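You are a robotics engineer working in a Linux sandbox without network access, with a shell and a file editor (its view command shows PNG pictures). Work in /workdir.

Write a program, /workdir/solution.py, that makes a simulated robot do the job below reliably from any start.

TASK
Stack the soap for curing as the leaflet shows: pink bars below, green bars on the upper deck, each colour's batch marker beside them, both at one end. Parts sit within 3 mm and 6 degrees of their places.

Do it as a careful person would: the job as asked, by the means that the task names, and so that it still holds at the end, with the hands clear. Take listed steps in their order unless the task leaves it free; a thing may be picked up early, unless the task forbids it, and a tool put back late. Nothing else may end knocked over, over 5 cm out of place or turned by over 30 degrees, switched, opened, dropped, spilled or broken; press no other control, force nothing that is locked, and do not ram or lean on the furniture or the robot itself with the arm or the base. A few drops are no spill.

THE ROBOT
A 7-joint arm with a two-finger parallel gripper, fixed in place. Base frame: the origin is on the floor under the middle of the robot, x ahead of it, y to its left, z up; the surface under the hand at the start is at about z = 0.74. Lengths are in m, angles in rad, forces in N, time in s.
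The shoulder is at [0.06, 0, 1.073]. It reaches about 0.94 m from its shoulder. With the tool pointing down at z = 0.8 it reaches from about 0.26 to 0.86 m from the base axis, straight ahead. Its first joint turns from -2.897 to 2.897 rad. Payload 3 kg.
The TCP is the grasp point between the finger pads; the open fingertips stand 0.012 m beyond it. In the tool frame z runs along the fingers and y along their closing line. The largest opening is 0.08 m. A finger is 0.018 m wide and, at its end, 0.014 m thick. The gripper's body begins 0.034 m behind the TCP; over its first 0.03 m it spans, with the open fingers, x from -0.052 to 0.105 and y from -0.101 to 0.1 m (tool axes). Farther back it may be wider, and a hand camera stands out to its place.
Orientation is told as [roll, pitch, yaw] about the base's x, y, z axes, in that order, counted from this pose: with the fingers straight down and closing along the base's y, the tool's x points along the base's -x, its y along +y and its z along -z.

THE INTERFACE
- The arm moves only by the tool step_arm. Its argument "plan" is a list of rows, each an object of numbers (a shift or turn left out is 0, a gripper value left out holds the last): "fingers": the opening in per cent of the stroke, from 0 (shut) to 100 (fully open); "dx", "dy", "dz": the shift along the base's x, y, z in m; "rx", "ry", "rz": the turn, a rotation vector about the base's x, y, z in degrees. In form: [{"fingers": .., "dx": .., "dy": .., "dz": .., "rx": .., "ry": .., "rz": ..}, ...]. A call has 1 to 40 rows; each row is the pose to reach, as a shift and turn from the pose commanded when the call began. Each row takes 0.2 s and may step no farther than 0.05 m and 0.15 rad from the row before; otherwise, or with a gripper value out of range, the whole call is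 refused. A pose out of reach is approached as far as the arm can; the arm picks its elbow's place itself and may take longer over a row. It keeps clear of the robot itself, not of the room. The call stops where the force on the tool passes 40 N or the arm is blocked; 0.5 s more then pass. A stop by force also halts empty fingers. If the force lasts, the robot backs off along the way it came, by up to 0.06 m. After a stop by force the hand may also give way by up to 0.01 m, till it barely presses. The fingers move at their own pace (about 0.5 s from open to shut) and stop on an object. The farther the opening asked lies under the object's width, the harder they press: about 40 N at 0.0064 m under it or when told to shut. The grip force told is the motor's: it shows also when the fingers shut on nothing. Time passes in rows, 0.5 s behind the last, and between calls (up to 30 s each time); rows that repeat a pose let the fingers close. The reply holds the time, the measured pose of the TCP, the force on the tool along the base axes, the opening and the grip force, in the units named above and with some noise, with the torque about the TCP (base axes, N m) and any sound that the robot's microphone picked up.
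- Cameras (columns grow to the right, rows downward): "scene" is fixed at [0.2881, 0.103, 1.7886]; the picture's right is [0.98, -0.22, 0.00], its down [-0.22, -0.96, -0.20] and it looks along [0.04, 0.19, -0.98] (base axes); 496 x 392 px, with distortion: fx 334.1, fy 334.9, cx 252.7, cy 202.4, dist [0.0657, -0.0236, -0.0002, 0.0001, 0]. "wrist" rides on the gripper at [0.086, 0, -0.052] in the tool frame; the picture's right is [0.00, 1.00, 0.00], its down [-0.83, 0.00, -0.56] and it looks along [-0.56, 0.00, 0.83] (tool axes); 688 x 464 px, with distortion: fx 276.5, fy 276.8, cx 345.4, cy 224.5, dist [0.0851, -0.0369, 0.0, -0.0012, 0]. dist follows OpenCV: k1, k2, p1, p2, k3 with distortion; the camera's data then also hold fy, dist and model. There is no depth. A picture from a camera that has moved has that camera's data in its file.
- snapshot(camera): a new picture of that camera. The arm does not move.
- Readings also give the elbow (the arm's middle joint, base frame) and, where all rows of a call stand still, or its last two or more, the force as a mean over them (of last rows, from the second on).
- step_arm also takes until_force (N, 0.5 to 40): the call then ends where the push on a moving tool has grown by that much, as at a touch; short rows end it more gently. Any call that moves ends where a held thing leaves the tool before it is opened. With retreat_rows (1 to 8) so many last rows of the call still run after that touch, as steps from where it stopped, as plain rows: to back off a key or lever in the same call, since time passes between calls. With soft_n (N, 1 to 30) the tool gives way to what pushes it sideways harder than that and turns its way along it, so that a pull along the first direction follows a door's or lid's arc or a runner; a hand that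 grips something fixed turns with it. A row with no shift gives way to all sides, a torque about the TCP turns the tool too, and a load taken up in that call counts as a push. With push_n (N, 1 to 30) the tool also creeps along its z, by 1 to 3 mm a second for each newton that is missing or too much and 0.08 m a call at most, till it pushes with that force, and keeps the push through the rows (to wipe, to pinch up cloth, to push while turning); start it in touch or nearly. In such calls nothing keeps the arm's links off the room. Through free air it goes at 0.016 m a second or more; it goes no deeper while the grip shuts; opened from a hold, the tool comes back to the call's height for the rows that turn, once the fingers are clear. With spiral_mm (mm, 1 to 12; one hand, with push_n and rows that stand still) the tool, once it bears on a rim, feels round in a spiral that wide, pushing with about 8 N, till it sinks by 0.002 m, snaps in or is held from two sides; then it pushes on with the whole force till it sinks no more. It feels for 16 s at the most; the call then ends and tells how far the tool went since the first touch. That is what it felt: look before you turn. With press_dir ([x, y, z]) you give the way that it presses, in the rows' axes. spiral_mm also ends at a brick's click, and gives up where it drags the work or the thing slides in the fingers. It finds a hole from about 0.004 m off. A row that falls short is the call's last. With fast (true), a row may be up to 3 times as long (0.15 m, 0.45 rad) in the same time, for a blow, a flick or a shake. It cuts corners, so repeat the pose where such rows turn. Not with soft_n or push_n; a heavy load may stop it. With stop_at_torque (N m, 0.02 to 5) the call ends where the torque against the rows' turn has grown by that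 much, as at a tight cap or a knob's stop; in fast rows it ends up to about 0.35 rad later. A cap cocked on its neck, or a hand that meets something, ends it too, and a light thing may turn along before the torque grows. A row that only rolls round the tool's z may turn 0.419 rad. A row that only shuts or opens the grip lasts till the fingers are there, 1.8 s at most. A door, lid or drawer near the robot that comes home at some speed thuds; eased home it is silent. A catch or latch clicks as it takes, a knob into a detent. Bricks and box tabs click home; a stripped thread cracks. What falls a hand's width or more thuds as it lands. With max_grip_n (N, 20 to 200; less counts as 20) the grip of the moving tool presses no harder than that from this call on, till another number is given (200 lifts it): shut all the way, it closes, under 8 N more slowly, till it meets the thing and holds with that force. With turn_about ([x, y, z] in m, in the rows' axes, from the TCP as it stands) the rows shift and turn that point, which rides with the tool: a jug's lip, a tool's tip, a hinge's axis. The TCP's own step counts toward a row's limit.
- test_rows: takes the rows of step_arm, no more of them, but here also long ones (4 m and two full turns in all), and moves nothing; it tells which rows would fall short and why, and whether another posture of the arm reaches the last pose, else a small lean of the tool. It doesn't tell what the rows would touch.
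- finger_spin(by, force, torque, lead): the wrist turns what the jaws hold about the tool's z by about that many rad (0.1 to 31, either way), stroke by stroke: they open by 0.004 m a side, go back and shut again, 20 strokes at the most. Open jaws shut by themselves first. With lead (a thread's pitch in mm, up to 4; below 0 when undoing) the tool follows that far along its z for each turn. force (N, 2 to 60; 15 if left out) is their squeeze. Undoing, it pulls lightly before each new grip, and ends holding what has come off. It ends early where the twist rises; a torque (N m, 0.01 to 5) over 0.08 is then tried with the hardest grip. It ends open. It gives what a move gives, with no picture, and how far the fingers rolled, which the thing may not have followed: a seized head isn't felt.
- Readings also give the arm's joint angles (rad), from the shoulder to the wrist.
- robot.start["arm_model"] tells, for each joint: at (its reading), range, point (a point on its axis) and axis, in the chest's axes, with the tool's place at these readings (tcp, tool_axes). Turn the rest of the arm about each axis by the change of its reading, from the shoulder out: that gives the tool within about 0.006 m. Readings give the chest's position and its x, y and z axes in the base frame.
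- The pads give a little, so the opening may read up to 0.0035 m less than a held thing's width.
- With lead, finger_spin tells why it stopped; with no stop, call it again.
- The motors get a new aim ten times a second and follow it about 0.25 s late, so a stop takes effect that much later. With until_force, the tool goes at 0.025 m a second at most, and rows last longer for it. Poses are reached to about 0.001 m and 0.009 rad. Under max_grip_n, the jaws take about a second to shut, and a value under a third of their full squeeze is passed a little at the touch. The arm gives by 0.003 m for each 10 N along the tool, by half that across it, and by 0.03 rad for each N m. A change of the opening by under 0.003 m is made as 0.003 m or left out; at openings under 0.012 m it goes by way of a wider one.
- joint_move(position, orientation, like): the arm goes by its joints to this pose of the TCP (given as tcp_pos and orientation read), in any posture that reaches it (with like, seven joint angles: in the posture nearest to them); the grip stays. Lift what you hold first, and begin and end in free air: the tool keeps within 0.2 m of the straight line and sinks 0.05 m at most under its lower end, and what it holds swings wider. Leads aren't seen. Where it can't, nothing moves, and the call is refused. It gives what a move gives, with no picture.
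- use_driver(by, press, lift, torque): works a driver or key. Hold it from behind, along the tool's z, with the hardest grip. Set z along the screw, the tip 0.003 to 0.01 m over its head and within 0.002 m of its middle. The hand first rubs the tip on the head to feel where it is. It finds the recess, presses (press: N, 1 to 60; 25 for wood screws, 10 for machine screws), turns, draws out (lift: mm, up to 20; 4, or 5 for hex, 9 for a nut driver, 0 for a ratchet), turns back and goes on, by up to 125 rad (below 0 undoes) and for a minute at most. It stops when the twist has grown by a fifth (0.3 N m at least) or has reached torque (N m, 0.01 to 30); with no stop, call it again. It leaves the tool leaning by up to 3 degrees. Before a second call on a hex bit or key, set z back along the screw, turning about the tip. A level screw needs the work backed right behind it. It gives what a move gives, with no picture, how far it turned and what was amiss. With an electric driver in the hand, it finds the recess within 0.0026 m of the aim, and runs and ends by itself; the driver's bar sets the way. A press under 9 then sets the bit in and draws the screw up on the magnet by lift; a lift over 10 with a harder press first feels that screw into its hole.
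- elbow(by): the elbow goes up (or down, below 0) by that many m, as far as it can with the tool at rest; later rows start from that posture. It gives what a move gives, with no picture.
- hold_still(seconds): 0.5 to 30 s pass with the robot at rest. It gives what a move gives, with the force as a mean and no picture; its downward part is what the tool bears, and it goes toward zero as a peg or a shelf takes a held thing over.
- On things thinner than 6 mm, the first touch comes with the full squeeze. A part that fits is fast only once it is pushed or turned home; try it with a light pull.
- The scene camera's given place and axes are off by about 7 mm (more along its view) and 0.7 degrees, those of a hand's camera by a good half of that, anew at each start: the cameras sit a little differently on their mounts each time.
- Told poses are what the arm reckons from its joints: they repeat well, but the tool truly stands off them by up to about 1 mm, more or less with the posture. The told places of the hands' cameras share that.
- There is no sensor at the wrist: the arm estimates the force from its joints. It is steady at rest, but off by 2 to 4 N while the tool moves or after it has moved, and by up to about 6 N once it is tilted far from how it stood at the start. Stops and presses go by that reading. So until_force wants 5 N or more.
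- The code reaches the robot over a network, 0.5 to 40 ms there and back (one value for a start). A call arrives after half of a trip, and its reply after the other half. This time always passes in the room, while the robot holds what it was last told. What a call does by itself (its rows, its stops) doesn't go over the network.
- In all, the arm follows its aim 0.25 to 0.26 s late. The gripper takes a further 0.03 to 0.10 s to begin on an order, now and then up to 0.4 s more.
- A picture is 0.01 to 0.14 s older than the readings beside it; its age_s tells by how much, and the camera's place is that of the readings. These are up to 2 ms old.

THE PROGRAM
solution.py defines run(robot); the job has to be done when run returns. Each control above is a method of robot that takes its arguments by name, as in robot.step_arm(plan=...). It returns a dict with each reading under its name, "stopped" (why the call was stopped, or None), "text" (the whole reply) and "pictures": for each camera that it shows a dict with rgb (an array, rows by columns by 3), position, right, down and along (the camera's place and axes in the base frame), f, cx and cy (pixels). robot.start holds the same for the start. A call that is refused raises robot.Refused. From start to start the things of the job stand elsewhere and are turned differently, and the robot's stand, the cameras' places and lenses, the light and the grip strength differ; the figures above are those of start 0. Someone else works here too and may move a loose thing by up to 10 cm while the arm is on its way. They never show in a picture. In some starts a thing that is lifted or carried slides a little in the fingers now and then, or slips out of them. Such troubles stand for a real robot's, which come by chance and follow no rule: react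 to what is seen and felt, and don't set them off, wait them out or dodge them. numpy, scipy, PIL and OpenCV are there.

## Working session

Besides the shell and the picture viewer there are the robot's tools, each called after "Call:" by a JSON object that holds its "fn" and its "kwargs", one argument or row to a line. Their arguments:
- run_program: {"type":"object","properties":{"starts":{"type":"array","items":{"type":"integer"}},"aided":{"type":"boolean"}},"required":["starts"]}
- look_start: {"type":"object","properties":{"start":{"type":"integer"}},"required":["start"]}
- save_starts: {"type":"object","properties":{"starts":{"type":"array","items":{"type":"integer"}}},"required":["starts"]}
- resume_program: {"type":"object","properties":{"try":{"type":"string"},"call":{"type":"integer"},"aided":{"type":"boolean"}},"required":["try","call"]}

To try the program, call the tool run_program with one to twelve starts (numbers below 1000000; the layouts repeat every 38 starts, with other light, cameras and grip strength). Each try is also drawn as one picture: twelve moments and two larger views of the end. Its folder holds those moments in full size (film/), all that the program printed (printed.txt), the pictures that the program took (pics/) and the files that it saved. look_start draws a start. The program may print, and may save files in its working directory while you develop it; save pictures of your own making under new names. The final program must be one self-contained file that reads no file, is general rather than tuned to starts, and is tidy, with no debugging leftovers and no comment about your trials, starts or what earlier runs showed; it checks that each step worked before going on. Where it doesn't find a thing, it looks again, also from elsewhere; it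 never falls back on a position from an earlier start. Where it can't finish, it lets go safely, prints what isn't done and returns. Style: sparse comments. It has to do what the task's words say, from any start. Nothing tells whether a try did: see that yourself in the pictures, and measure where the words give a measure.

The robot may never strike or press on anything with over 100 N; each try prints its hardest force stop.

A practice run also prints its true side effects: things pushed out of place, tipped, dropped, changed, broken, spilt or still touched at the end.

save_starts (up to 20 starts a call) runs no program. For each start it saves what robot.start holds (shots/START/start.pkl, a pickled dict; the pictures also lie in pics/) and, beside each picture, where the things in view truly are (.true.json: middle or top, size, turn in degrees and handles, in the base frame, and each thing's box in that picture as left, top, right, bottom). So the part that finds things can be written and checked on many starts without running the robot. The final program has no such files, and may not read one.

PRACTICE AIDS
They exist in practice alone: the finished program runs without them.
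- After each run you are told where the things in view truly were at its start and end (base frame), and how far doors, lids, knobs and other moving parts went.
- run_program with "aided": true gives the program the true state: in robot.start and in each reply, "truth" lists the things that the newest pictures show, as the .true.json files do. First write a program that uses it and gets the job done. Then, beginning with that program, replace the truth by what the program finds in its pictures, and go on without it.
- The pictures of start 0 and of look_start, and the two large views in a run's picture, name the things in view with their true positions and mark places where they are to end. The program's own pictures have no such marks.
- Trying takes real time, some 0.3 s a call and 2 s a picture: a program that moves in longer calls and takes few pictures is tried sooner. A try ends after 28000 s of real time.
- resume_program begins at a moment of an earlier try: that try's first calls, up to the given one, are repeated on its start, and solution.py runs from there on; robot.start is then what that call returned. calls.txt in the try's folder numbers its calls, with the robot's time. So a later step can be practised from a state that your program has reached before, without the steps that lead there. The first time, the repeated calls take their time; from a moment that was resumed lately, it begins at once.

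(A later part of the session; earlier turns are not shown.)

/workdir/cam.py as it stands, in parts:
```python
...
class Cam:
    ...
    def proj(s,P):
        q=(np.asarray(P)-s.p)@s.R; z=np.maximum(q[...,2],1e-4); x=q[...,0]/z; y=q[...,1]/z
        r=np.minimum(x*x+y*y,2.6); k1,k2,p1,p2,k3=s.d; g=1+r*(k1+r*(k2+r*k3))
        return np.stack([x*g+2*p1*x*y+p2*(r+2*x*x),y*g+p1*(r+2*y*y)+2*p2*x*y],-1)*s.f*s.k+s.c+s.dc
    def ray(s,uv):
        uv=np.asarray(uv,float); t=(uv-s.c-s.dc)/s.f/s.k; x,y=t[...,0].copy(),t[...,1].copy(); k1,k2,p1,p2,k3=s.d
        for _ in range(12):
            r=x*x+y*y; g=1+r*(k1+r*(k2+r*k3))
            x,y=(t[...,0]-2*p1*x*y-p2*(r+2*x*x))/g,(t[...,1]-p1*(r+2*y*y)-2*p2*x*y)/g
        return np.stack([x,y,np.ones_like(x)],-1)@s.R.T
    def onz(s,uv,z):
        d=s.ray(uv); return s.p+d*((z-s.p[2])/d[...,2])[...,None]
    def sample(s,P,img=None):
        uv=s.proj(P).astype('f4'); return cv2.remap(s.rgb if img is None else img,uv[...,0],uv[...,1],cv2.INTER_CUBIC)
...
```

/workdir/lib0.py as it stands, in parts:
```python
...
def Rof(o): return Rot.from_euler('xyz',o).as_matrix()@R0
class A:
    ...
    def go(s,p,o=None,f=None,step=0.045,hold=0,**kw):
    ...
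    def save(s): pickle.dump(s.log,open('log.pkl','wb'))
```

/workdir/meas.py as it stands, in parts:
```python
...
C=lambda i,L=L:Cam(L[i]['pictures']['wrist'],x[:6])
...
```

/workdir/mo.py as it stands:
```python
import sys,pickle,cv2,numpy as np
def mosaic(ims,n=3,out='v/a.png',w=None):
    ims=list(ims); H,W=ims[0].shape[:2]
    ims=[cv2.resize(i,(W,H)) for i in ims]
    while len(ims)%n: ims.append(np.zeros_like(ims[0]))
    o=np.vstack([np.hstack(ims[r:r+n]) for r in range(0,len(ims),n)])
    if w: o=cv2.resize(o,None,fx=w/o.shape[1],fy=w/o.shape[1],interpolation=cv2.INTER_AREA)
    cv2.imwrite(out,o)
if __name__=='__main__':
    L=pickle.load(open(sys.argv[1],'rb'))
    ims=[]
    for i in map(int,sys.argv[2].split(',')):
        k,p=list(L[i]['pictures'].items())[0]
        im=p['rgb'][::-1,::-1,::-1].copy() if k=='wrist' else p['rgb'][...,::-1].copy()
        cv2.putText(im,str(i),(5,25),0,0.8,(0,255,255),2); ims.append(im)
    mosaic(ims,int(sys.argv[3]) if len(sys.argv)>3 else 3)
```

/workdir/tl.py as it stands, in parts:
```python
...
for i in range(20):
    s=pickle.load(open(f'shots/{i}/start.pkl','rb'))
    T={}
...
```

Call:
{"fn": "run_program", "kwargs": {
  "starts": [4]
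}}

```text
start 4: the program ran to its end; ended at 18 s after 16 calls; force stops 0; side effects: none; picture: runs/005_start4/film.png
truly, at the start (base frame, m): rack base middle [0.564, -0.034, 0.754], turned -92.0 degrees; upper deck middle [0.354, -0.053, 0.749], turned -94.0 degrees; rack post middle [0.599, 0.182, 0.804], turned 0.0 degrees; rack post middle [0.599, 0.23, 0.804], turned 0.0 degrees; rack post middle [0.599, -0.272, 0.804], turned 0.0 degrees; rack post middle [0.599, -0.32, 0.804], turned 0.0 degrees; pink soap bar middle [0.377, 0.162, 0.773], turned 5.0 degrees; pink soap bar middle [0.356, 0.31, 0.773], turned -1.0 degrees; pink soap bar middle [0.348, -0.317, 0.773], turned -8.0 degrees; pink soap bar middle [0.503, 0.233, 0.773], turned -2.0 degrees; pink soap bar middle [0.487, -0.249, 0.773], turned -18.0 degrees; pink soap bar middle [0.485, -0.4, 0.773], turned -1.0 degrees; pink batch marker middle [0.764, 0.284, 0.765], turned 90.0 degrees; green soap bar middle [0.396, 0.227, 0.773], turned 15.0 degrees; green soap bar middle [0.359, -0.267, 0.773], turned -4.0 degrees; green soap bar middle [0.339, -0.398, 0.773], turned 39.0 degrees
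truly, at the end (base frame, m): rack base middle [0.564, -0.034, 0.754], turned -92.0 degrees; upper deck middle [0.354, -0.053, 0.749], turned -94.0 degrees; rack post middle [0.599, 0.182, 0.804], turned 0.0 degrees; rack post middle [0.599, 0.23, 0.804], turned 0.0 degrees; pink soap bar middle [0.377, 0.162, 0.773], turned 5.0 degrees; pink soap bar middle [0.356, 0.31, 0.773], turned -1.0 degrees; pink soap bar middle [0.348, -0.317, 0.773], turned -8.0 degrees; pink soap bar middle [0.503, 0.233, 0.773], turned -2.0 degrees; pink soap bar middle [0.487, -0.249, 0.773], turned -18.0 degrees; pink batch marker middle [0.764, 0.284, 0.765], turned 90.0 degrees; green soap bar middle [0.396, 0.227, 0.773], turned 15.0 degrees; green soap bar middle [0.359, -0.267, 0.773], turned -4.0 degrees; green soap bar middle [0.339, -0.398, 0.773], turned 39.0 degrees; green soap bar middle [0.5, 0.172, 0.773], turned 3.0 degrees; green soap bar middle [0.498, 0.295, 0.773], turned -6.0 degrees
{'stopped': None, 'text': 'would fall short: row 2, 3 (row 2: the arm is stretched; short by 0.165 m and 0.0 rad; another posture of the arm reaches the last pose)', 'would fall short': 'row 2, 3 (row 2: the arm is stretched; short by 0.165 m and 0.0 rad; another posture of the arm reaches the last pose)', 'pictures': {}}
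[0.320225 0.288035 1.174125]
go [0.5  0.1  1.15] [0, 0, 0] -> [0.4992, 0.1004, 1.1505] [-0.004, 0.0, -0.002] None [] 1.8 [-0.1, 0.6, 0.2] 0.0799
go [0.320225 0.288035 1.174125] [0, 0, 0] -> [0.3203, 0.2882, 1.1744] [0.0, 0.002, 0.0] None [] 3.9 [1.1, 0.7, -0.7] 0.0799
go [0.320225 0.288035 1.174125] [0, 0, 45] -> [0.3203, 0.2884, 1.1747] [0.002, 0.002, 0.789] None [] 6.1 [0.7, 1.5, 1.1] 0.0799
go [0.320225 0.288035 1.174125] [0, 0, 90] -> [0.3208, 0.2881, 1.1741] [0.004, 0.002, 1.567] None [] 8.3 [1.6, 1.5, 0.0] 0.0799
go [0.320225 0.288035 1.174125] [0, 0, 135] -> [0.3206, 0.2883, 1.1741] [0.004, 0.0, 2.356] None [] 10.5 [0.8, 0.5, 0.2] 0.0799
go [0.320225 0.288035 1.174125] [0, 0, 180] -> [0.3199, 0.2883, 1.1741] [0.005, 0.0, -3.14] None [] 12.6 [0.9, -0.7, -0.9] 0.0799
go [0.320225 0.288035 1.174125] [0, -40, 90] -> [0.32, 0.2878, 1.1742] [0.0, -0.7, 1.571] None [] 16.2 [-1.2, 1.6, 1.1] 0.0799
go [0.320225 0.288035 1.174125] [0, -80, 90] -> [0.3201, 0.2885, 1.1742] [0.016, -1.398, 1.552] None [] 18.2 [-2.4, 2.5, 1.6] 0.0799
```

```bash
cd /workdir; cat > m4.py <<'E'
from cam import *
from mo import mosaic
from lib0 import Rof
L=pickle.load(open('runs/005_start4/log.pkl','rb'))
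os=[[0,0,y] for y in (0,45,90,135,180)]+[[0,-40,90],[0,-80,90]]
p=np.array([0.320225,0.288035,1.174125]); ims=[]
B=[((-0.032,-0.101,-0.125),(0.032,0.101,-0.034)),((0.06,-0.025,-0.09),(0.105,0.025,-0.034)),((-0.052,-0.101,-0.064),(0.105,0.101,-0.034))]
for k in (2,3,4,5,6,1):
    c=Cam(L[k]['pictures']['scene']); R=Rof(np.radians(os[k])); im=cv2.resize(c.rgb[...,::-1],None,fx=2,fy=2,interpolation=cv2.INTER_CUBIC)
    for (lo,hi),col in zip(B,[(0,0,255),(0,255,0),(255,255,0)]):
        V=np.array([[(lo,hi)[i>>a&1][a] for a in range(3)] for i in range(8)]); uv=(c.proj(V@R.T+p)*2).astype(int)
        for i in range(8):
            for a in range(3): cv2.line(im,tuple(uv[i]),tuple(uv[i^1<<a]),col,1)
    ims.append(im[60:560,130:730])
mosaic(ims,3)
E
python3 m4.py
```

```text
(no output)
```

View /workdir/v/a.png

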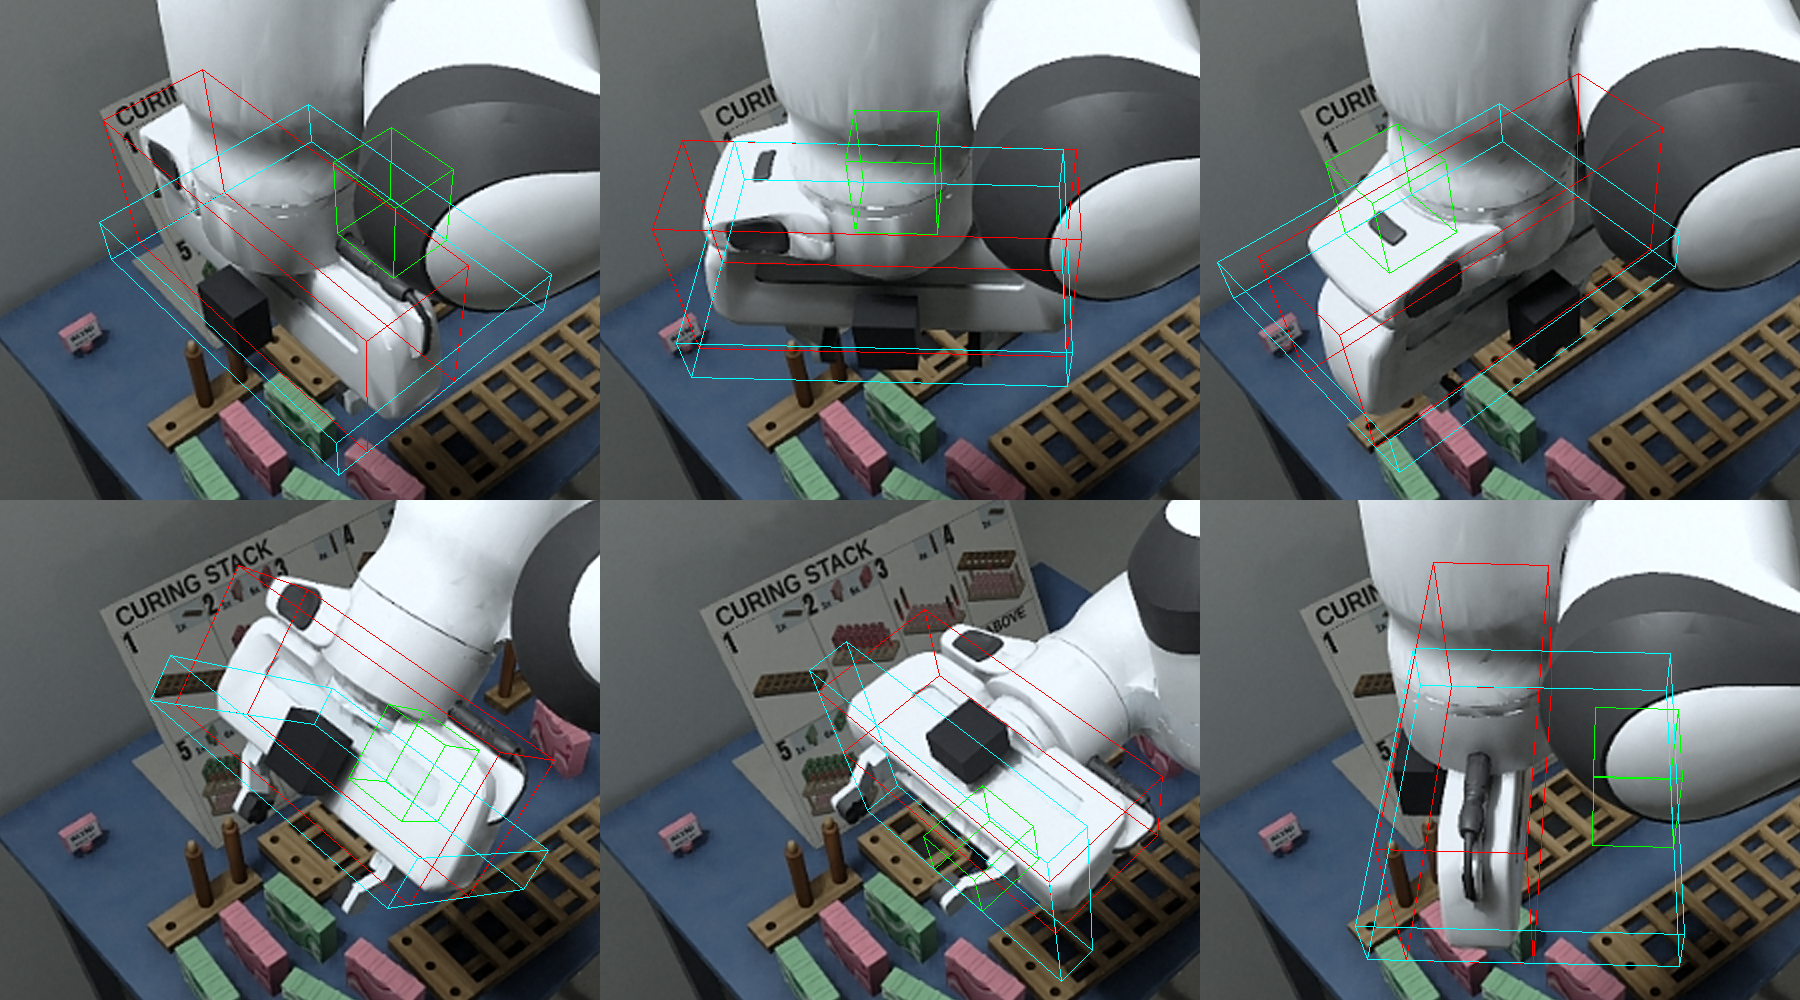

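```bash
cd /workdir; cat > m4.py <<'E'
from cam import *
from mo import mosaic
from lib0 import Rof
ims=[]
B=[((-0.024,-0.101,-0.125),(0.024,0.101,-0.034)),((0.07,-0.022,-0.082),(0.105,0.022,-0.04)),((-0.052,-0.022,-0.085),(-0.02,0.022,-0.04))]
for k in (3,4,7,9,11,13,14,17):
    s=pickle.load(open(f'shots/{k}/start.pkl','rb')); p=np.array(s['tcp_pos'])
    c=Cam(s['pictures']['scene']); R=Rof(s['orientation']); im=cv2.resize(c.rgb[...,::-1],None,fx=3,fy=3,interpolation=cv2.INTER_CUBIC)
    for (lo,hi),col in zip(B,[(0,0,255),(0,255,0),(255,255,0)]):
        V=np.array([[(lo,hi)[i>>a&1][a] for a in range(3)] for i in range(8)]); uv=(c.proj(V@R.T+p)*3+1).astype(int)
        for i in range(8):
            for a in range(3): cv2.line(im,tuple(uv[i]),tuple(uv[i^1<<a]),col,1)
    ims.append(cv2.getRectSubPix(im,(420,400),tuple(c.proj(p+R@[0.03,0,-0.06])*3)))
mosaic(ims,4)
E
python3 m4.py
```

```text
(no output)
```

View /workdir/v/a.png

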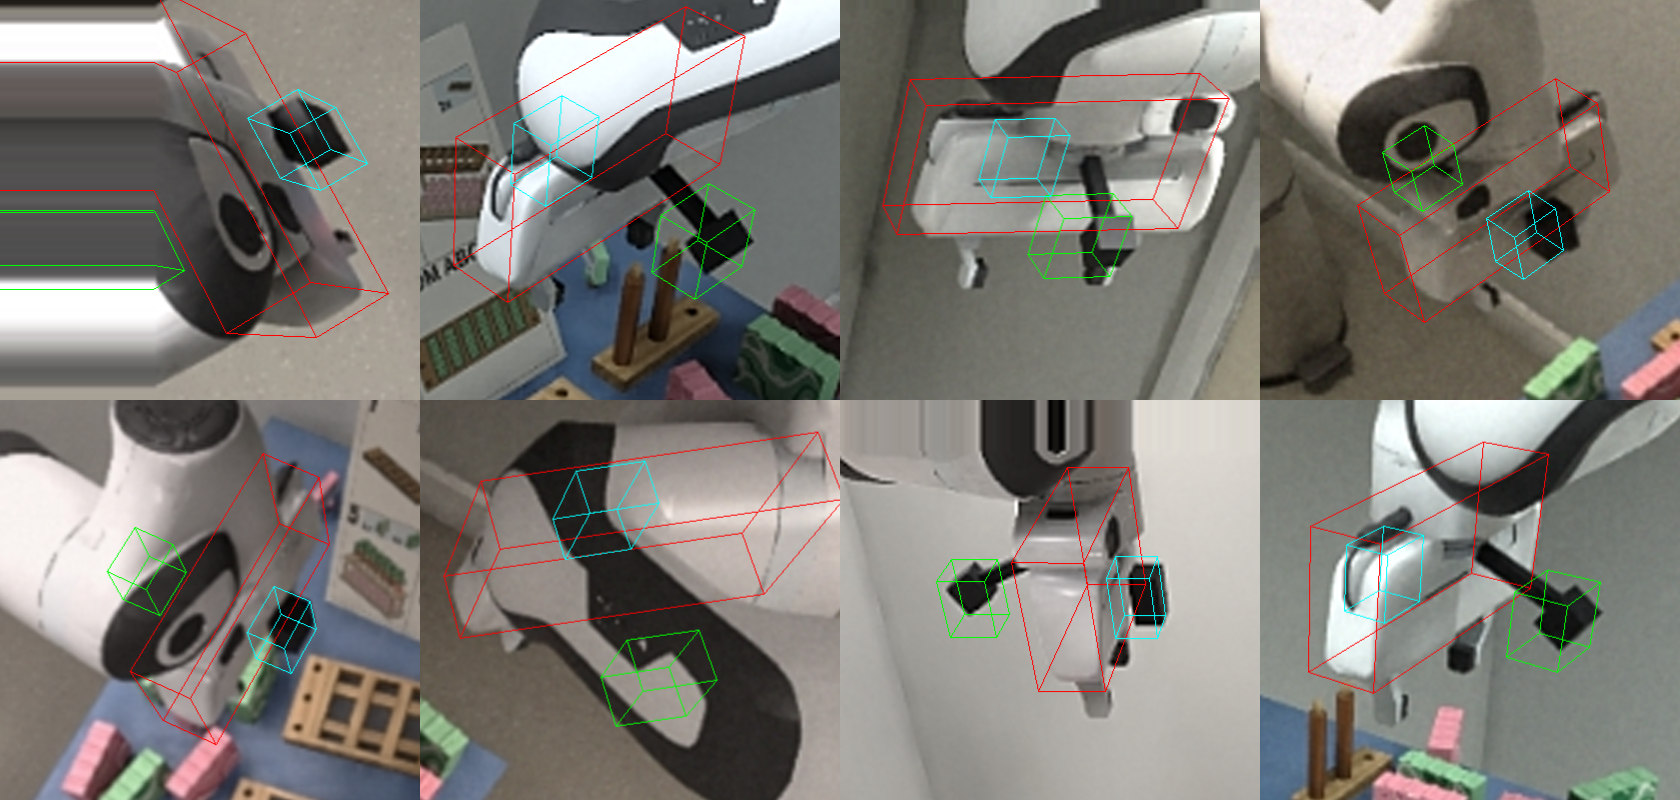

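```bash
cd /workdir; cat lib0.py > solution.py; cat >> solution.py <<'E'
def run(robot):
    a=A(robot)
    def rz(d): d=np.radians(d); return np.array([[np.cos(d),-np.sin(d),0],[np.sin(d),np.cos(d),0],[0,0,1]])
    B=lambda x,y,z:np.array([0.5635,-0.0337,0])+rz(-91.63)@[x,y,z]
    Y=-1.63
    def sync(): a.p=np.array(a.last['tcp_pos']); a.R=Rof(a.last['orientation'])
    def snap(): r=a.snap(); r['last']=a.last
    def pick(p,yaw,z,f):
        a.go([*p,0.97],[0,0,yaw],f=100); a.go([*p,z+0.06],hold=1); snap()
        a.go([*p,z+0.03],f=f); a.go([*p,z],hold=1); snap(); a.go([*p,z],f=0); print(a.last['text']); snap(); a.go([*p,0.99],hold=2); snap()
    def put(p,yaw,z,f,show=False):
        a.go([*p,0.99],[0,0,yaw]); a.go([*p,z+0.022],hold=1); snap()
        a.go([*p,z-0.003],until_force=6); print(a.last['text'] if show else a.last['stopped']); sync(); snap()
        a.go(a.p,f=f); a.go(a.p+[0,0,0.05],step=0.02); snap(); a.go([*p,0.99],[0,0,yaw])
    pick([0.377,0.162],5,0.796,55); put(B(-0.115,0,0)[:2],Y,0.816,38,True)
    pick([0.356,0.310],-1,0.796,55); put(B(-0.069,0,0)[:2],Y,0.816,38)
    pick([0.7635,0.2845],0,0.783,85); put(B(0.157,0,0)[:2],Y+90,0.798,75)
    pick([0.599,0.182],0,0.838,50); put(B(-0.157,0.04,0)[:2],Y,0.850,40)
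    pick([0.599,0.230],0,0.838,50); put(B(-0.157,-0.04,0)[:2],Y,0.850,40)
    pick([0.599,-0.272],0,0.838,50); put(B(0.157,0.04,0)[:2],Y,0.850,40)
    pick([0.599,-0.320],0,0.838,50); put(B(0.157,-0.04,0)[:2],Y,0.850,40)
    pick([0.3539,-0.0528],-4.41,0.7535,36); put(B(0,0,0)[:2],Y,0.8765,34)
    pick([0.339,-0.398],39,0.796,55); put(B(0.115,0,0)[:2],Y,0.929,38)
    p=a.p.copy()
    for d in ([0.0005,0,0],[0.001,0,0],[0.001,0.0005,0],[0.001,0.001,0],[0,0,0],[0,0,-0.001],[0,0,-0.02],[0,0,0]):
        a.go(p+d); snap(); print(a.log[-1]['pictures']['wrist']['position'])
    a.snap('scene')
    a.save()
E
```

```text
(no output)
```

Call:
{"fn": "run_program", "kwargs": {
  "starts": [4]
}}

```text
start 4: the program ran to its end; ended at 164 s after 188 calls; force stops 0; side effects: none; picture: runs/006_start4/film.png
truly, at the start (base frame, m): rack base middle [0.564, -0.034, 0.754], turned -92.0 degrees; upper deck middle [0.354, -0.053, 0.749], turned -94.0 degrees; rack post middle [0.599, 0.182, 0.804], turned 0.0 degrees; rack post middle [0.599, 0.23, 0.804], turned 0.0 degrees; rack post middle [0.599, -0.272, 0.804], turned 0.0 degrees; rack post middle [0.599, -0.32, 0.804], turned 0.0 degrees; pink soap bar middle [0.377, 0.162, 0.773], turned 5.0 degrees; pink soap bar middle [0.356, 0.31, 0.773], turned -1.0 degrees; pink soap bar middle [0.348, -0.317, 0.773], turned -8.0 degrees; pink soap bar middle [0.503, 0.233, 0.773], turned -2.0 degrees; pink soap bar middle [0.487, -0.249, 0.773], turned -18.0 degrees; pink soap bar middle [0.485, -0.4, 0.773], turned -1.0 degrees; pink batch marker middle [0.764, 0.284, 0.765], turned 90.0 degrees; green soap bar middle [0.396, 0.227, 0.773], turned 15.0 degrees; green soap bar middle [0.359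, -0.267, 0.773], turned -4.0 degrees; green soap bar middle [0.339, -0.398, 0.773], turned 39.0 degrees
truly, at the end (base frame, m): rack base middle [0.564, -0.034, 0.754], turned -92.0 degrees; upper deck middle [0.564, -0.034, 0.872], turned -92.0 degrees; rack post middle [0.608, 0.121, 0.816], turned -1.0 degrees; rack post middle [0.528, 0.125, 0.816], turned -2.0 degrees; rack post middle [0.599, -0.192, 0.815], turned -1.0 degrees; rack post middle [0.519, -0.19, 0.816], turned -1.0 degrees; pink soap bar middle [0.567, 0.082, 0.793], turned -1.0 degrees; pink soap bar middle [0.566, 0.036, 0.793], turned -1.0 degrees; pink soap bar middle [0.348, -0.317, 0.773], turned -8.0 degrees; pink soap bar middle [0.503, 0.233, 0.773], turned -2.0 degrees; pink soap bar middle [0.487, -0.249, 0.773], turned -18.0 degrees; pink soap bar middle [0.485, -0.4, 0.773], turned -1.0 degrees; pink batch marker middle [0.559, -0.19, 0.78], turned 179.0 degrees; green soap bar middle [0.396, 0.227, 0.773], turned 15.0 degrees; green soap bar middle [0.359, -0.267, 0.773], turned -4.0 degrees; green soap bar middle [0.561, -0.149, 0.906], turned -1.0 degrees
, 1.0]]
go [ 0.339 -0.398  0.99 ] None -> [0.3385, -0.3981, 0.9899] [-0.002, 0.003, 0.684] None [] 149.2 [-0.6, -0.3, -2.0] 0.0258
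go [ 0.56022882 -0.14865347  0.99      ] [0, 0, -1.63] -> [0.5608, -0.1476, 0.9899] [-0.002, 0.007, -0.021] None [] 151.4 [-0.6, 0.3, -0.2] 0.0258
go [ 0.56022882 -0.14865347  0.951     ] None -> [0.5598, -0.1493, 0.9512] [0.0, 0.003, -0.022] None [] 152.4 [0.3, 1.0, 0.1] 0.0258
go [ 0.56022882 -0.14865347  0.926     ] None -> [0.56, -0.1492, 0.929] [0.0, 0.003, -0.022] stopped in row 1: the force on the tool changed by as much as was asked; the commanded pose now lies on the row's line, as far along as the tool got [] 154.3 [0.6, -0.3, 1.5] 0.0258
stopped in row 1: the force on the tool changed by as much as was asked; the commanded pose now lies on the row's line, as far along as the tool got
go [ 0.56   -0.1492  0.929 ] None -> [0.56, -0.1493, 0.929] [0.0, 0.003, -0.022] None [] 155.6 [0.5, -0.3, 1.2] 0.0308
go [ 0.56   -0.1492  0.979 ] None -> [0.5594, -0.1494, 0.9785] [-0.001, 0.003, -0.022] None [] 156.7 [-1.0, -0.4, 1.1] 0.0308
go [ 0.56022882 -0.14865347  0.99      ] [0, 0, -1.63] -> [0.5603, -0.1485, 0.99] [0.0, 0.003, -0.031] None [] 157.5 [-0.1, 0.8, -0.1] 0.0308
go [ 0.56072882 -0.14865347  0.99      ] None -> [0.5604, -0.1486, 0.9899] [0.0, 0.003, -0.031] None [] 158.2 [-0.1, 0.7, -0.1] 0.0308
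[ 0.4747 -0.1457  1.0421]
go [ 0.56122882 -0.14865347  0.99      ] None -> [0.5617, -0.1482, 0.9896] [0.0, 0.003, -0.031] None [] 159.0 [0.7, -0.4, 0.5] 0.0308
[ 0.4759 -0.1454  1.042 ]
go [ 0.56122882 -0.14815347  0.99      ] None -> [0.5612, -0.1485, 0.9899] [0.0, 0.003, -0.031] None [] 159.8 [0.5, 0.7, 0.1] 0.0308
[ 0.4756 -0.1456  1.0421]
go [ 0.56122882 -0.14765347  0.99      ] None -> [0.5613, -0.147, 0.9901] [0.0, 0.003, -0.031] None [] 160.6 [0.7, 1.3, 0.3] 0.0308
[ 0.4755 -0.144   1.0422]
go [ 0.56022882 -0.14865347  0.99      ] None -> [0.5602, -0.1482, 0.99] [0.0, 0.003, -0.031] None [] 161.4 [0.2, 0.9, 0.9] 0.0308
[ 0.4741 -0.1452  1.0423]
go [ 0.56022882 -0.14865347  0.989     ] None -> [0.5602, -0.148, 0.9889] [0.0, 0.003, -0.031] None [] 162.2 [0.9, -0.1, 0.1] 0.0308
[ 0.4744 -0.1451  1.0414]
go [ 0.56022882 -0.14865347  0.97      ] None -> [0.5595, -0.1485, 0.9695] [0.0, 0.003, -0.031] None [] 163.0 [0.0, 1.3, 0.7] 0.0308
[ 0.4737 -0.1456  1.022 ]
go [ 0.56022882 -0.14865347  0.99      ] None -> [0.5598, -0.1483, 0.9893] [-0.002, 0.002, -0.031] None [] 163.8 [-1.0, -0.1, -0.1] 0.0308
[ 0.4738 -0.1455  1.0414]
```

```bash
cd /workdir; grep -vE "^(chest|elbow|joint|orientation|clock)" runs/006_start4/printed.txt | sed 's/None \[\]//; s/  */ /g' | cut -c1-170 | grep -vE "0\.9[79] ?\] .*->" | head -60
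```

```text
go [0.377 0.162 0.856] None -> [0.3771, 0.1623, 0.8561] [0.002, 0.0, 0.082] 3.4 [-0.9, -1.1, 1.0] 0.0799
go [0.377 0.162 0.826] None -> [0.3766, 0.1617, 0.8264] [0.002, 0.0, 0.091] 4.7 [0.5, -0.1, 0.8] 0.044
go [0.377 0.162 0.796] None -> [0.3774, 0.1617, 0.7963] [0.002, 0.0, 0.091] 5.7 [0.5, 0.6, 1.0] 0.044
go [0.377 0.162 0.796] None -> [0.3774, 0.1615, 0.7963] [0.002, 0.0, 0.091] 7.1 [0.4, 0.6, 0.8] 0.0259
tcp_pos: [0.3774, 0.1615, 0.7963]
force: [0.4, 0.6, 0.8]
mean force: [0.4, 0.6, 0.92]
moment: [-0.04, -0.03, -0.05]
width: 0.0259
finger_force: 29.5
go [0.56677118 0.08125347 0.838 ] None -> [0.5665, 0.0815, 0.8385] [0.0, 0.0, -0.03] 13.7 [0.8, 0.8, -1.0] 0.0259
go [0.56677118 0.08125347 0.813 ] None -> [0.5674, 0.0811, 0.8163] [0.0, 0.0, -0.031] stopped in row 1: the force on the tool changed by as much as was asked; the command
tcp_pos: [0.5674, 0.0811, 0.8163]
force: [0.2, 0.4, 1.4]
moment: [0.09, -0.1, -0.15]
width: 0.0259
finger_force: 30.3
stopped in row 1: the force on the tool changed by as much as was asked; the commanded pose now lies on the row's line, as far along as the tool got
go [0.5674 0.0811 0.8163] None -> [0.5674, 0.0811, 0.8163] [0.0, 0.0, -0.031] 16.6 [0.3, 0.7, 1.1] 0.0309
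go [0.5674 0.0811 0.8663] None -> [0.5666, 0.0815, 0.8668] [0.0, 0.0, -0.031] 17.7 [0.6, 0.9, 0.6] 0.0309
go [0.356 0.31 0.856] None -> [0.3551, 0.3105, 0.8562] [0.0, -0.002, -0.014] 22.2 [0.0, -0.1, 0.9] 0.0795
go [0.356 0.31 0.826] None -> [0.3551, 0.3101, 0.8259] [0.0, -0.002, -0.014] 23.5 [0.0, -0.5, -0.2] 0.0435
go [0.356 0.31 0.796] None -> [0.3559, 0.3102, 0.7956] [0.0, -0.002, -0.014] 24.4 [0.5, 0.4, 0.9] 0.0435
go [0.356 0.31 0.796] None -> [0.3558, 0.3102, 0.7956] [0.0, -0.002, -0.014] 25.4 [0.5, 0.1, 0.9] 0.0259
tcp_pos: [0.3558, 0.3102, 0.7956]
force: [0.5, 0.1, 0.9]
mean force: [0.48, 0.18, 1.0]
moment: [0.06, -0.25, -0.02]
width: 0.0259
finger_force: 29.7
go [0.56546271 0.03527208 0.838 ] None -> [0.565, 0.0358, 0.8373] [0.0, -0.002, -0.023] 31.2 [1.2, -0.2, -0.5] 0.0259
go [0.56546271 0.03527208 0.813 ] None -> [0.5655, 0.0356, 0.8157] [0.0, -0.002, -0.024] 32.8 [-0.6, 1.4, 3.3] 0.0259
None
go [0.5655 0.0356 0.8157] None -> [0.5656, 0.0354, 0.8158] [0.0, -0.002, -0.024] 34.7 [0.1, 0.6, 0.7] 0.0308
go [0.5655 0.0356 0.8657] None -> [0.5651, 0.0357, 0.8626] [0.0, -0.004, -0.023] 35.8 [1.5, 0.0, 1.0] 0.0309
go [0.7635 0.2845 0.843 ] None -> [0.7632, 0.2844, 0.8403] [-0.002, -0.002, -0.005] 40.5 [0.5, 0.7, 0.5] 0.0798
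go [0.7635 0.2845 0.813 ] None -> [0.7632, 0.2844, 0.8103] [0.0, -0.002, -0.005] 41.8 [0.5, 0.8, 1.0] 0.0678
go [0.7635 0.2845 0.783 ] None -> [0.7631, 0.2846, 0.78] [0.0, -0.002, -0.005] 42.7 [1.0, 0.0, 0.9] 0.0678
go [0.7635 0.2845 0.783 ] None -> [0.763, 0.2846, 0.7798] [0.0, -0.002, -0.005] 44.2 [1.0, 0.0, 1.0] 0.0435
tcp_pos: [0.763, 0.2846, 0.7798]
force: [1.0, 0.0, 1.0]
mean force: [1.02, -0.01, 0.99]
moment: [0.05, -0.18, -0.07]
width: 0.0435
finger_force: 29.4
go [ 0.55903413 -0.19063647 0.82 ] None -> [0.5586, -0.1908, 0.8168] [0.002, 0.0, 1.538] 50.9 [1.1, 0.4, 0.2] 0.0435
go [ 0.55903413 -0.19063647 0.795 ] None -> [0.5587, -0.1909, 0.7951] [0.004, 0.0, 1.538] stopped in row 1: the force on the tool changed by as much as was asked; the com
stopped in row 1: the force on the tool changed by as much as was asked; the commanded pose now lies on the row's line, as far along as the tool got
go [ 0.5587 -0.1909 0.7951] None -> [0.5587, -0.1908, 0.795] [0.004, 0.0, 1.538] 53.7 [0.2, 0.2, 0.7] 0.0596
go [ 0.5587 -0.1909 0.8451] None -> [0.5583, -0.1912, 0.8445] [0.004, 0.0, 1.538] 54.9 [0.5, -0.4, -0.2] 0.0596
go [0.599 0.182 0.898] None -> [0.5988, 0.1826, 0.8977] [0.0, -0.002, 0.002] 60.3 [1.0, -0.3, 0.2] 0.0797
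go [0.599 0.182 0.868] None -> [0.5984, 0.1819, 0.8673] [0.0, -0.002, 0.002] 61.6 [-0.2, 0.7, 0.7] 0.0396
go [0.599 0.182 0.838] None -> [0.5992, 0.1825, 0.8382] [0.0, -0.002, 0.002] 62.6 [0.5, 0.7, 0.7] 0.0396
go [0.599 0.182 0.838] None -> [0.5992, 0.1825, 0.8383] [0.0, -0.002, 0.002] 63.5 [0.5, 0.6, 0.9] 0.0174
tcp_pos: [0.5992, 0.1825, 0.8383]
force: [0.5, 0.6, 0.9]
mean force: [0.53, 0.63, 0.87]
moment: [-0.03, -0.13, -0.08]
width: 0.0174
finger_force: 29.8
```

```bash
cd /workdir; python3 mo.py runs/006_start4/log.pkl 7,11,13,14,18,25,32,49,53,55,56,60 4; python3 -c "
import cv2; im=cv2.imread('v/a.png'); cv2.imwrite('v/a.png',cv2.resize(im,None,fx=0.72,fy=0.72,interpolation=cv2.INTER_AREA))"; grep -n -E "0\.75|0\.87|0\.84[0-9] |0\.99 " runs/006_start4/printed.txt | grep -E "0.3539|0.5635" | sed 's/None \[\]//; s/  */ /g' | cut -c1-200; grep -A12 "go \[ 0.3539 -0.0528  0.7535" runs/006_start4/printed.txt | grep -E "force|width"
```

```text
198:go [ 0.3539 -0.0528 0.7535] None -> [0.3535, -0.0532, 0.7536] [0.0, 0.0, -0.078] 128.5 [1.0, -0.2, 1.0] 0.0293
199:go [ 0.3539 -0.0528 0.7535] None -> [0.3534, -0.0531, 0.7537] [0.0, 0.0, -0.078] 129.5 [1.2, -0.1, 1.0] 0.0157
213:go [ 0.3539 -0.0528 0.99 ] None -> [0.3529, -0.053, 0.9903] [0.0, 0.0, -0.078] 132.3 [0.0, 0.2, -2.9] 0.0157
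214:go [ 0.5635 -0.0337 0.99 ] [0, 0, -1.63] -> [0.5641, -0.0336, 0.9894] [-0.002, -0.002, -0.033] 133.9 [1.2, 0.7, -1.6] 0.0155
216:go [ 0.5635 -0.0337 0.8735] None -> [0.5636, -0.0338, 0.8792] [0.0, -0.002, -0.033] stopped in row 1: the force on the tool changed by as much as was asked; the commanded pose now lies on the row'
220:go [ 0.5635 -0.0337 0.99 ] [0, 0, -1.63] -> [0.5628, -0.0341, 0.9898] [-0.003, 0.0, -0.024] 140.1 [0.6, 0.0, 0.0] 0.0274
force: [1.2, -0.1, 1.0]
mean force: [0.96, -0.22, 1.56]
width: 0.0157
finger_force: 29.9
```

View /workdir/v/a.png

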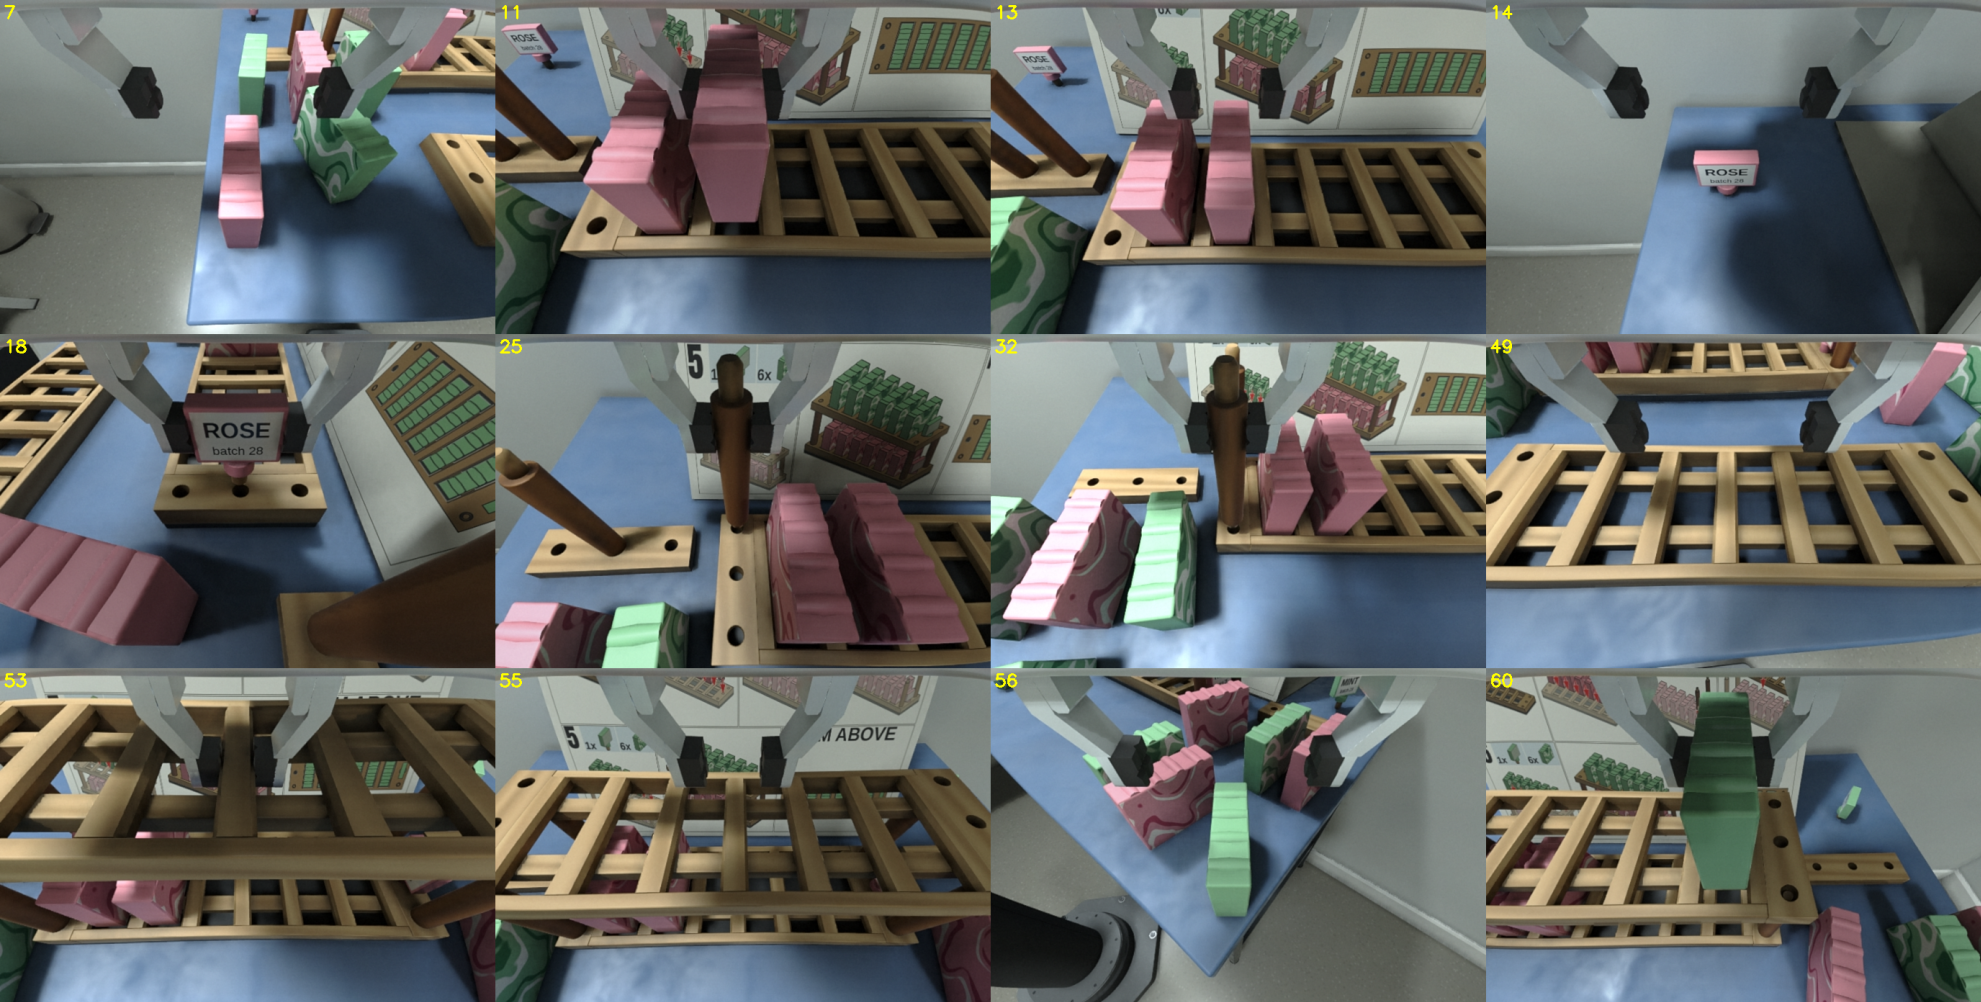

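```bash
cd /workdir; cat > col0.py <<'E'
from cam import *
import json
from mo import mosaic
out=[]
for i in range(20):
    s=pickle.load(open(f'shots/{i}/start.pkl','rb'))
    for k in ('wrist','scene'):
        im=cv2.GaussianBlur(s['pictures'][k]['rgb'].astype('f4'),(0,0),1)
        l=np.log(im+6); a=l[...,0]-l[...,1]; b=l[...,2]-l[...,1]
        m=im.max(-1)>30
        H=np.histogram2d(b[m],a[m],bins=200,range=[[-1,1],[-1,1]])[0][::-1]
        v=cv2.applyColorMap(np.clip(np.log1p(H)*40,0,255).astype('u1'),cv2.COLORMAP_INFERNO)
        v[100,::4]=255; v[::4,100]=255; v[50,::10]=200; v[150,::10]=200; v[::10,50]=200; v[::10,150]=200
        cv2.putText(v,f'{i}{k[0]}',(2,14),0,0.5,(255,255,255)); out.append(v)
mosaic(out,8)
E
python3 col0.py
```

```text
(no output)
```

View /workdir/v/a.png

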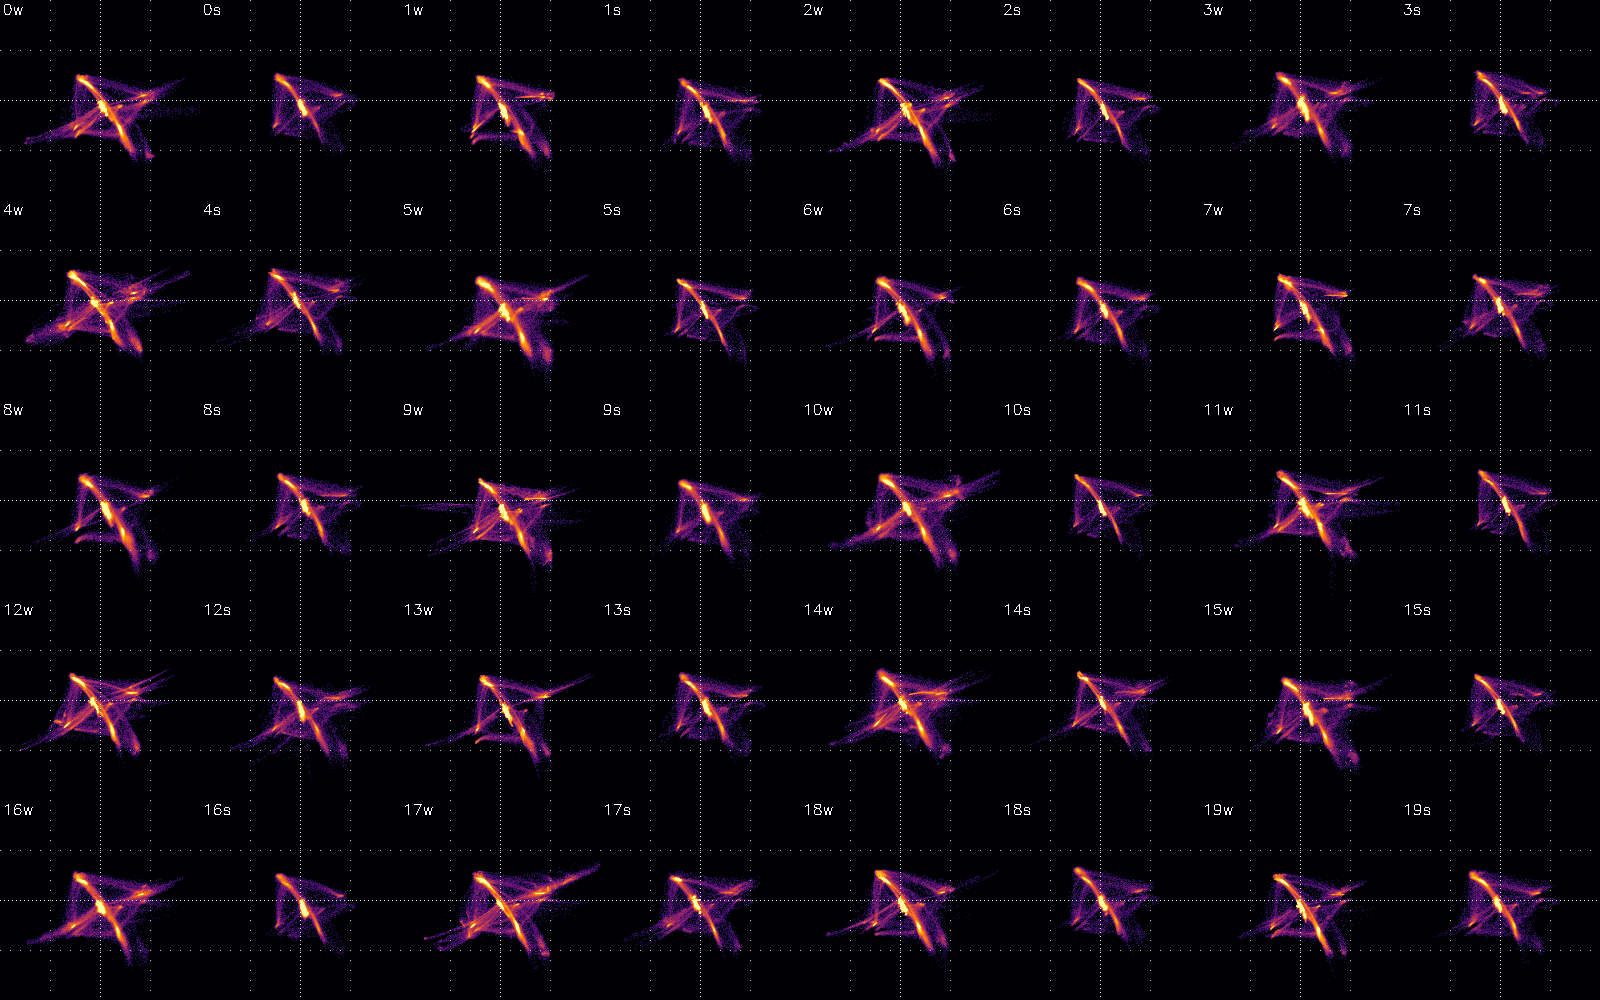

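```bash
cd /workdir; cat > m5.py <<'E'
from meas import *
k=2064/2024
def uv(X,Y,col,row): return np.array([687-(X*k-688*col),463-(Y*k-464*row)])
def tri(obs):
    A=np.zeros((3,3));b=np.zeros(3)
    for i,u in obs:
        c=C(i,L3); d=c.ray(u); d/=np.linalg.norm(d); M=np.eye(3)-np.outer(d,d); A+=M; b+=M@c.p
    return np.linalg.solve(A,b)
o=np.array([0.599,-0.045,0])
print('TL',tri([(0,uv(181,152,0,0)),(1,uv(789,85,1,0))])-o)
print('TR',tri([(0,uv(510,151,0,0)),(1,uv(1265,84,1,0))])-o)
print('BL',C(0,L3).onz(uv(188,370,0,0),0.74)-o,C(1,L3).onz(uv(807,396,1,0),0.74)-o)
print('BR',C(0,L3).onz(uv(494,378,0,0),0.74)-o,C(1,L3).onz(uv(1234,410,1,0),0.74)-o)
print('foot',C(9,L3).onz(uv(416,1577,0,3),0.74)-o,C(9,L3).onz(uv(451,1755,0,3),0.74)-o,C(9,L3).onz(uv(500,1577,0,3),0.74)-o)
print('table',C(9,L3).onz(uv(272,1560,0,3),0.74)-o,C(0,L3).onz(uv(532,264,0,0),0.74)-o)
# rectified scene pictures in the holders' frame
import json
ims=[]
for i in (1,3,4,6,7,8,9,10,13,14,16,17):
    s=pickle.load(open(f'shots/{i}/start.pkl','rb')); T={}
    for c in ('scene','wrist'):
        for t in json.load(open(f'shots/{i}/pics/000_{c}.true.json'))['things']: T[(t['name'],tuple(t['centre']))]=t
    P=np.array([t['centre'] for t in T.values() if t['name']=='rack post']); c=P.mean(0); c[2]=0.74
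    u=P[2:].mean(0)-P[:2].mean(0); u/=np.linalg.norm(u); v=np.cross([0,0,1],u)
    cam=Cam(s['pictures']['scene']); A,B=np.meshgrid(np.arange(-0.5,0.5,0.002),np.arange(0.4,-0.4,-0.002))
    im=cam.sample(c+A[...,None]*u+B[...,None]*v)[...,::-1].copy()
    for t in np.arange(-0.5,0.5,0.1):
        for w in np.arange(-0.4,0.4,0.1): cv2.circle(im,(int(round((t+.5)*500)),int(round((0.4-w)*500))),1,(0,255,255),-1)
    cv2.circle(im,(250,200),3,(0,0,255),-1); ims.append(im)
mosaic(ims,4)
E
python3 m5.py
```

```text
TL [0.19612972 0.20299854 1.00617283]
TR [ 0.19269256 -0.20601946  1.00527395]
BL [0.06168352 0.21950355 0.74      ] [0.06190276 0.22152081 0.74      ]
BR [ 0.04878994 -0.20495     0.74      ] [ 0.04738749 -0.20712464  0.74      ]
foot [0.25192484 0.20820318 0.74      ] [0.06045772 0.21411113 0.74      ] [0.25079994 0.10669526 0.74      ]
table [0.28150062 0.39233564 0.74      ] [ 0.27964625 -0.39083023  0.74      ]
```

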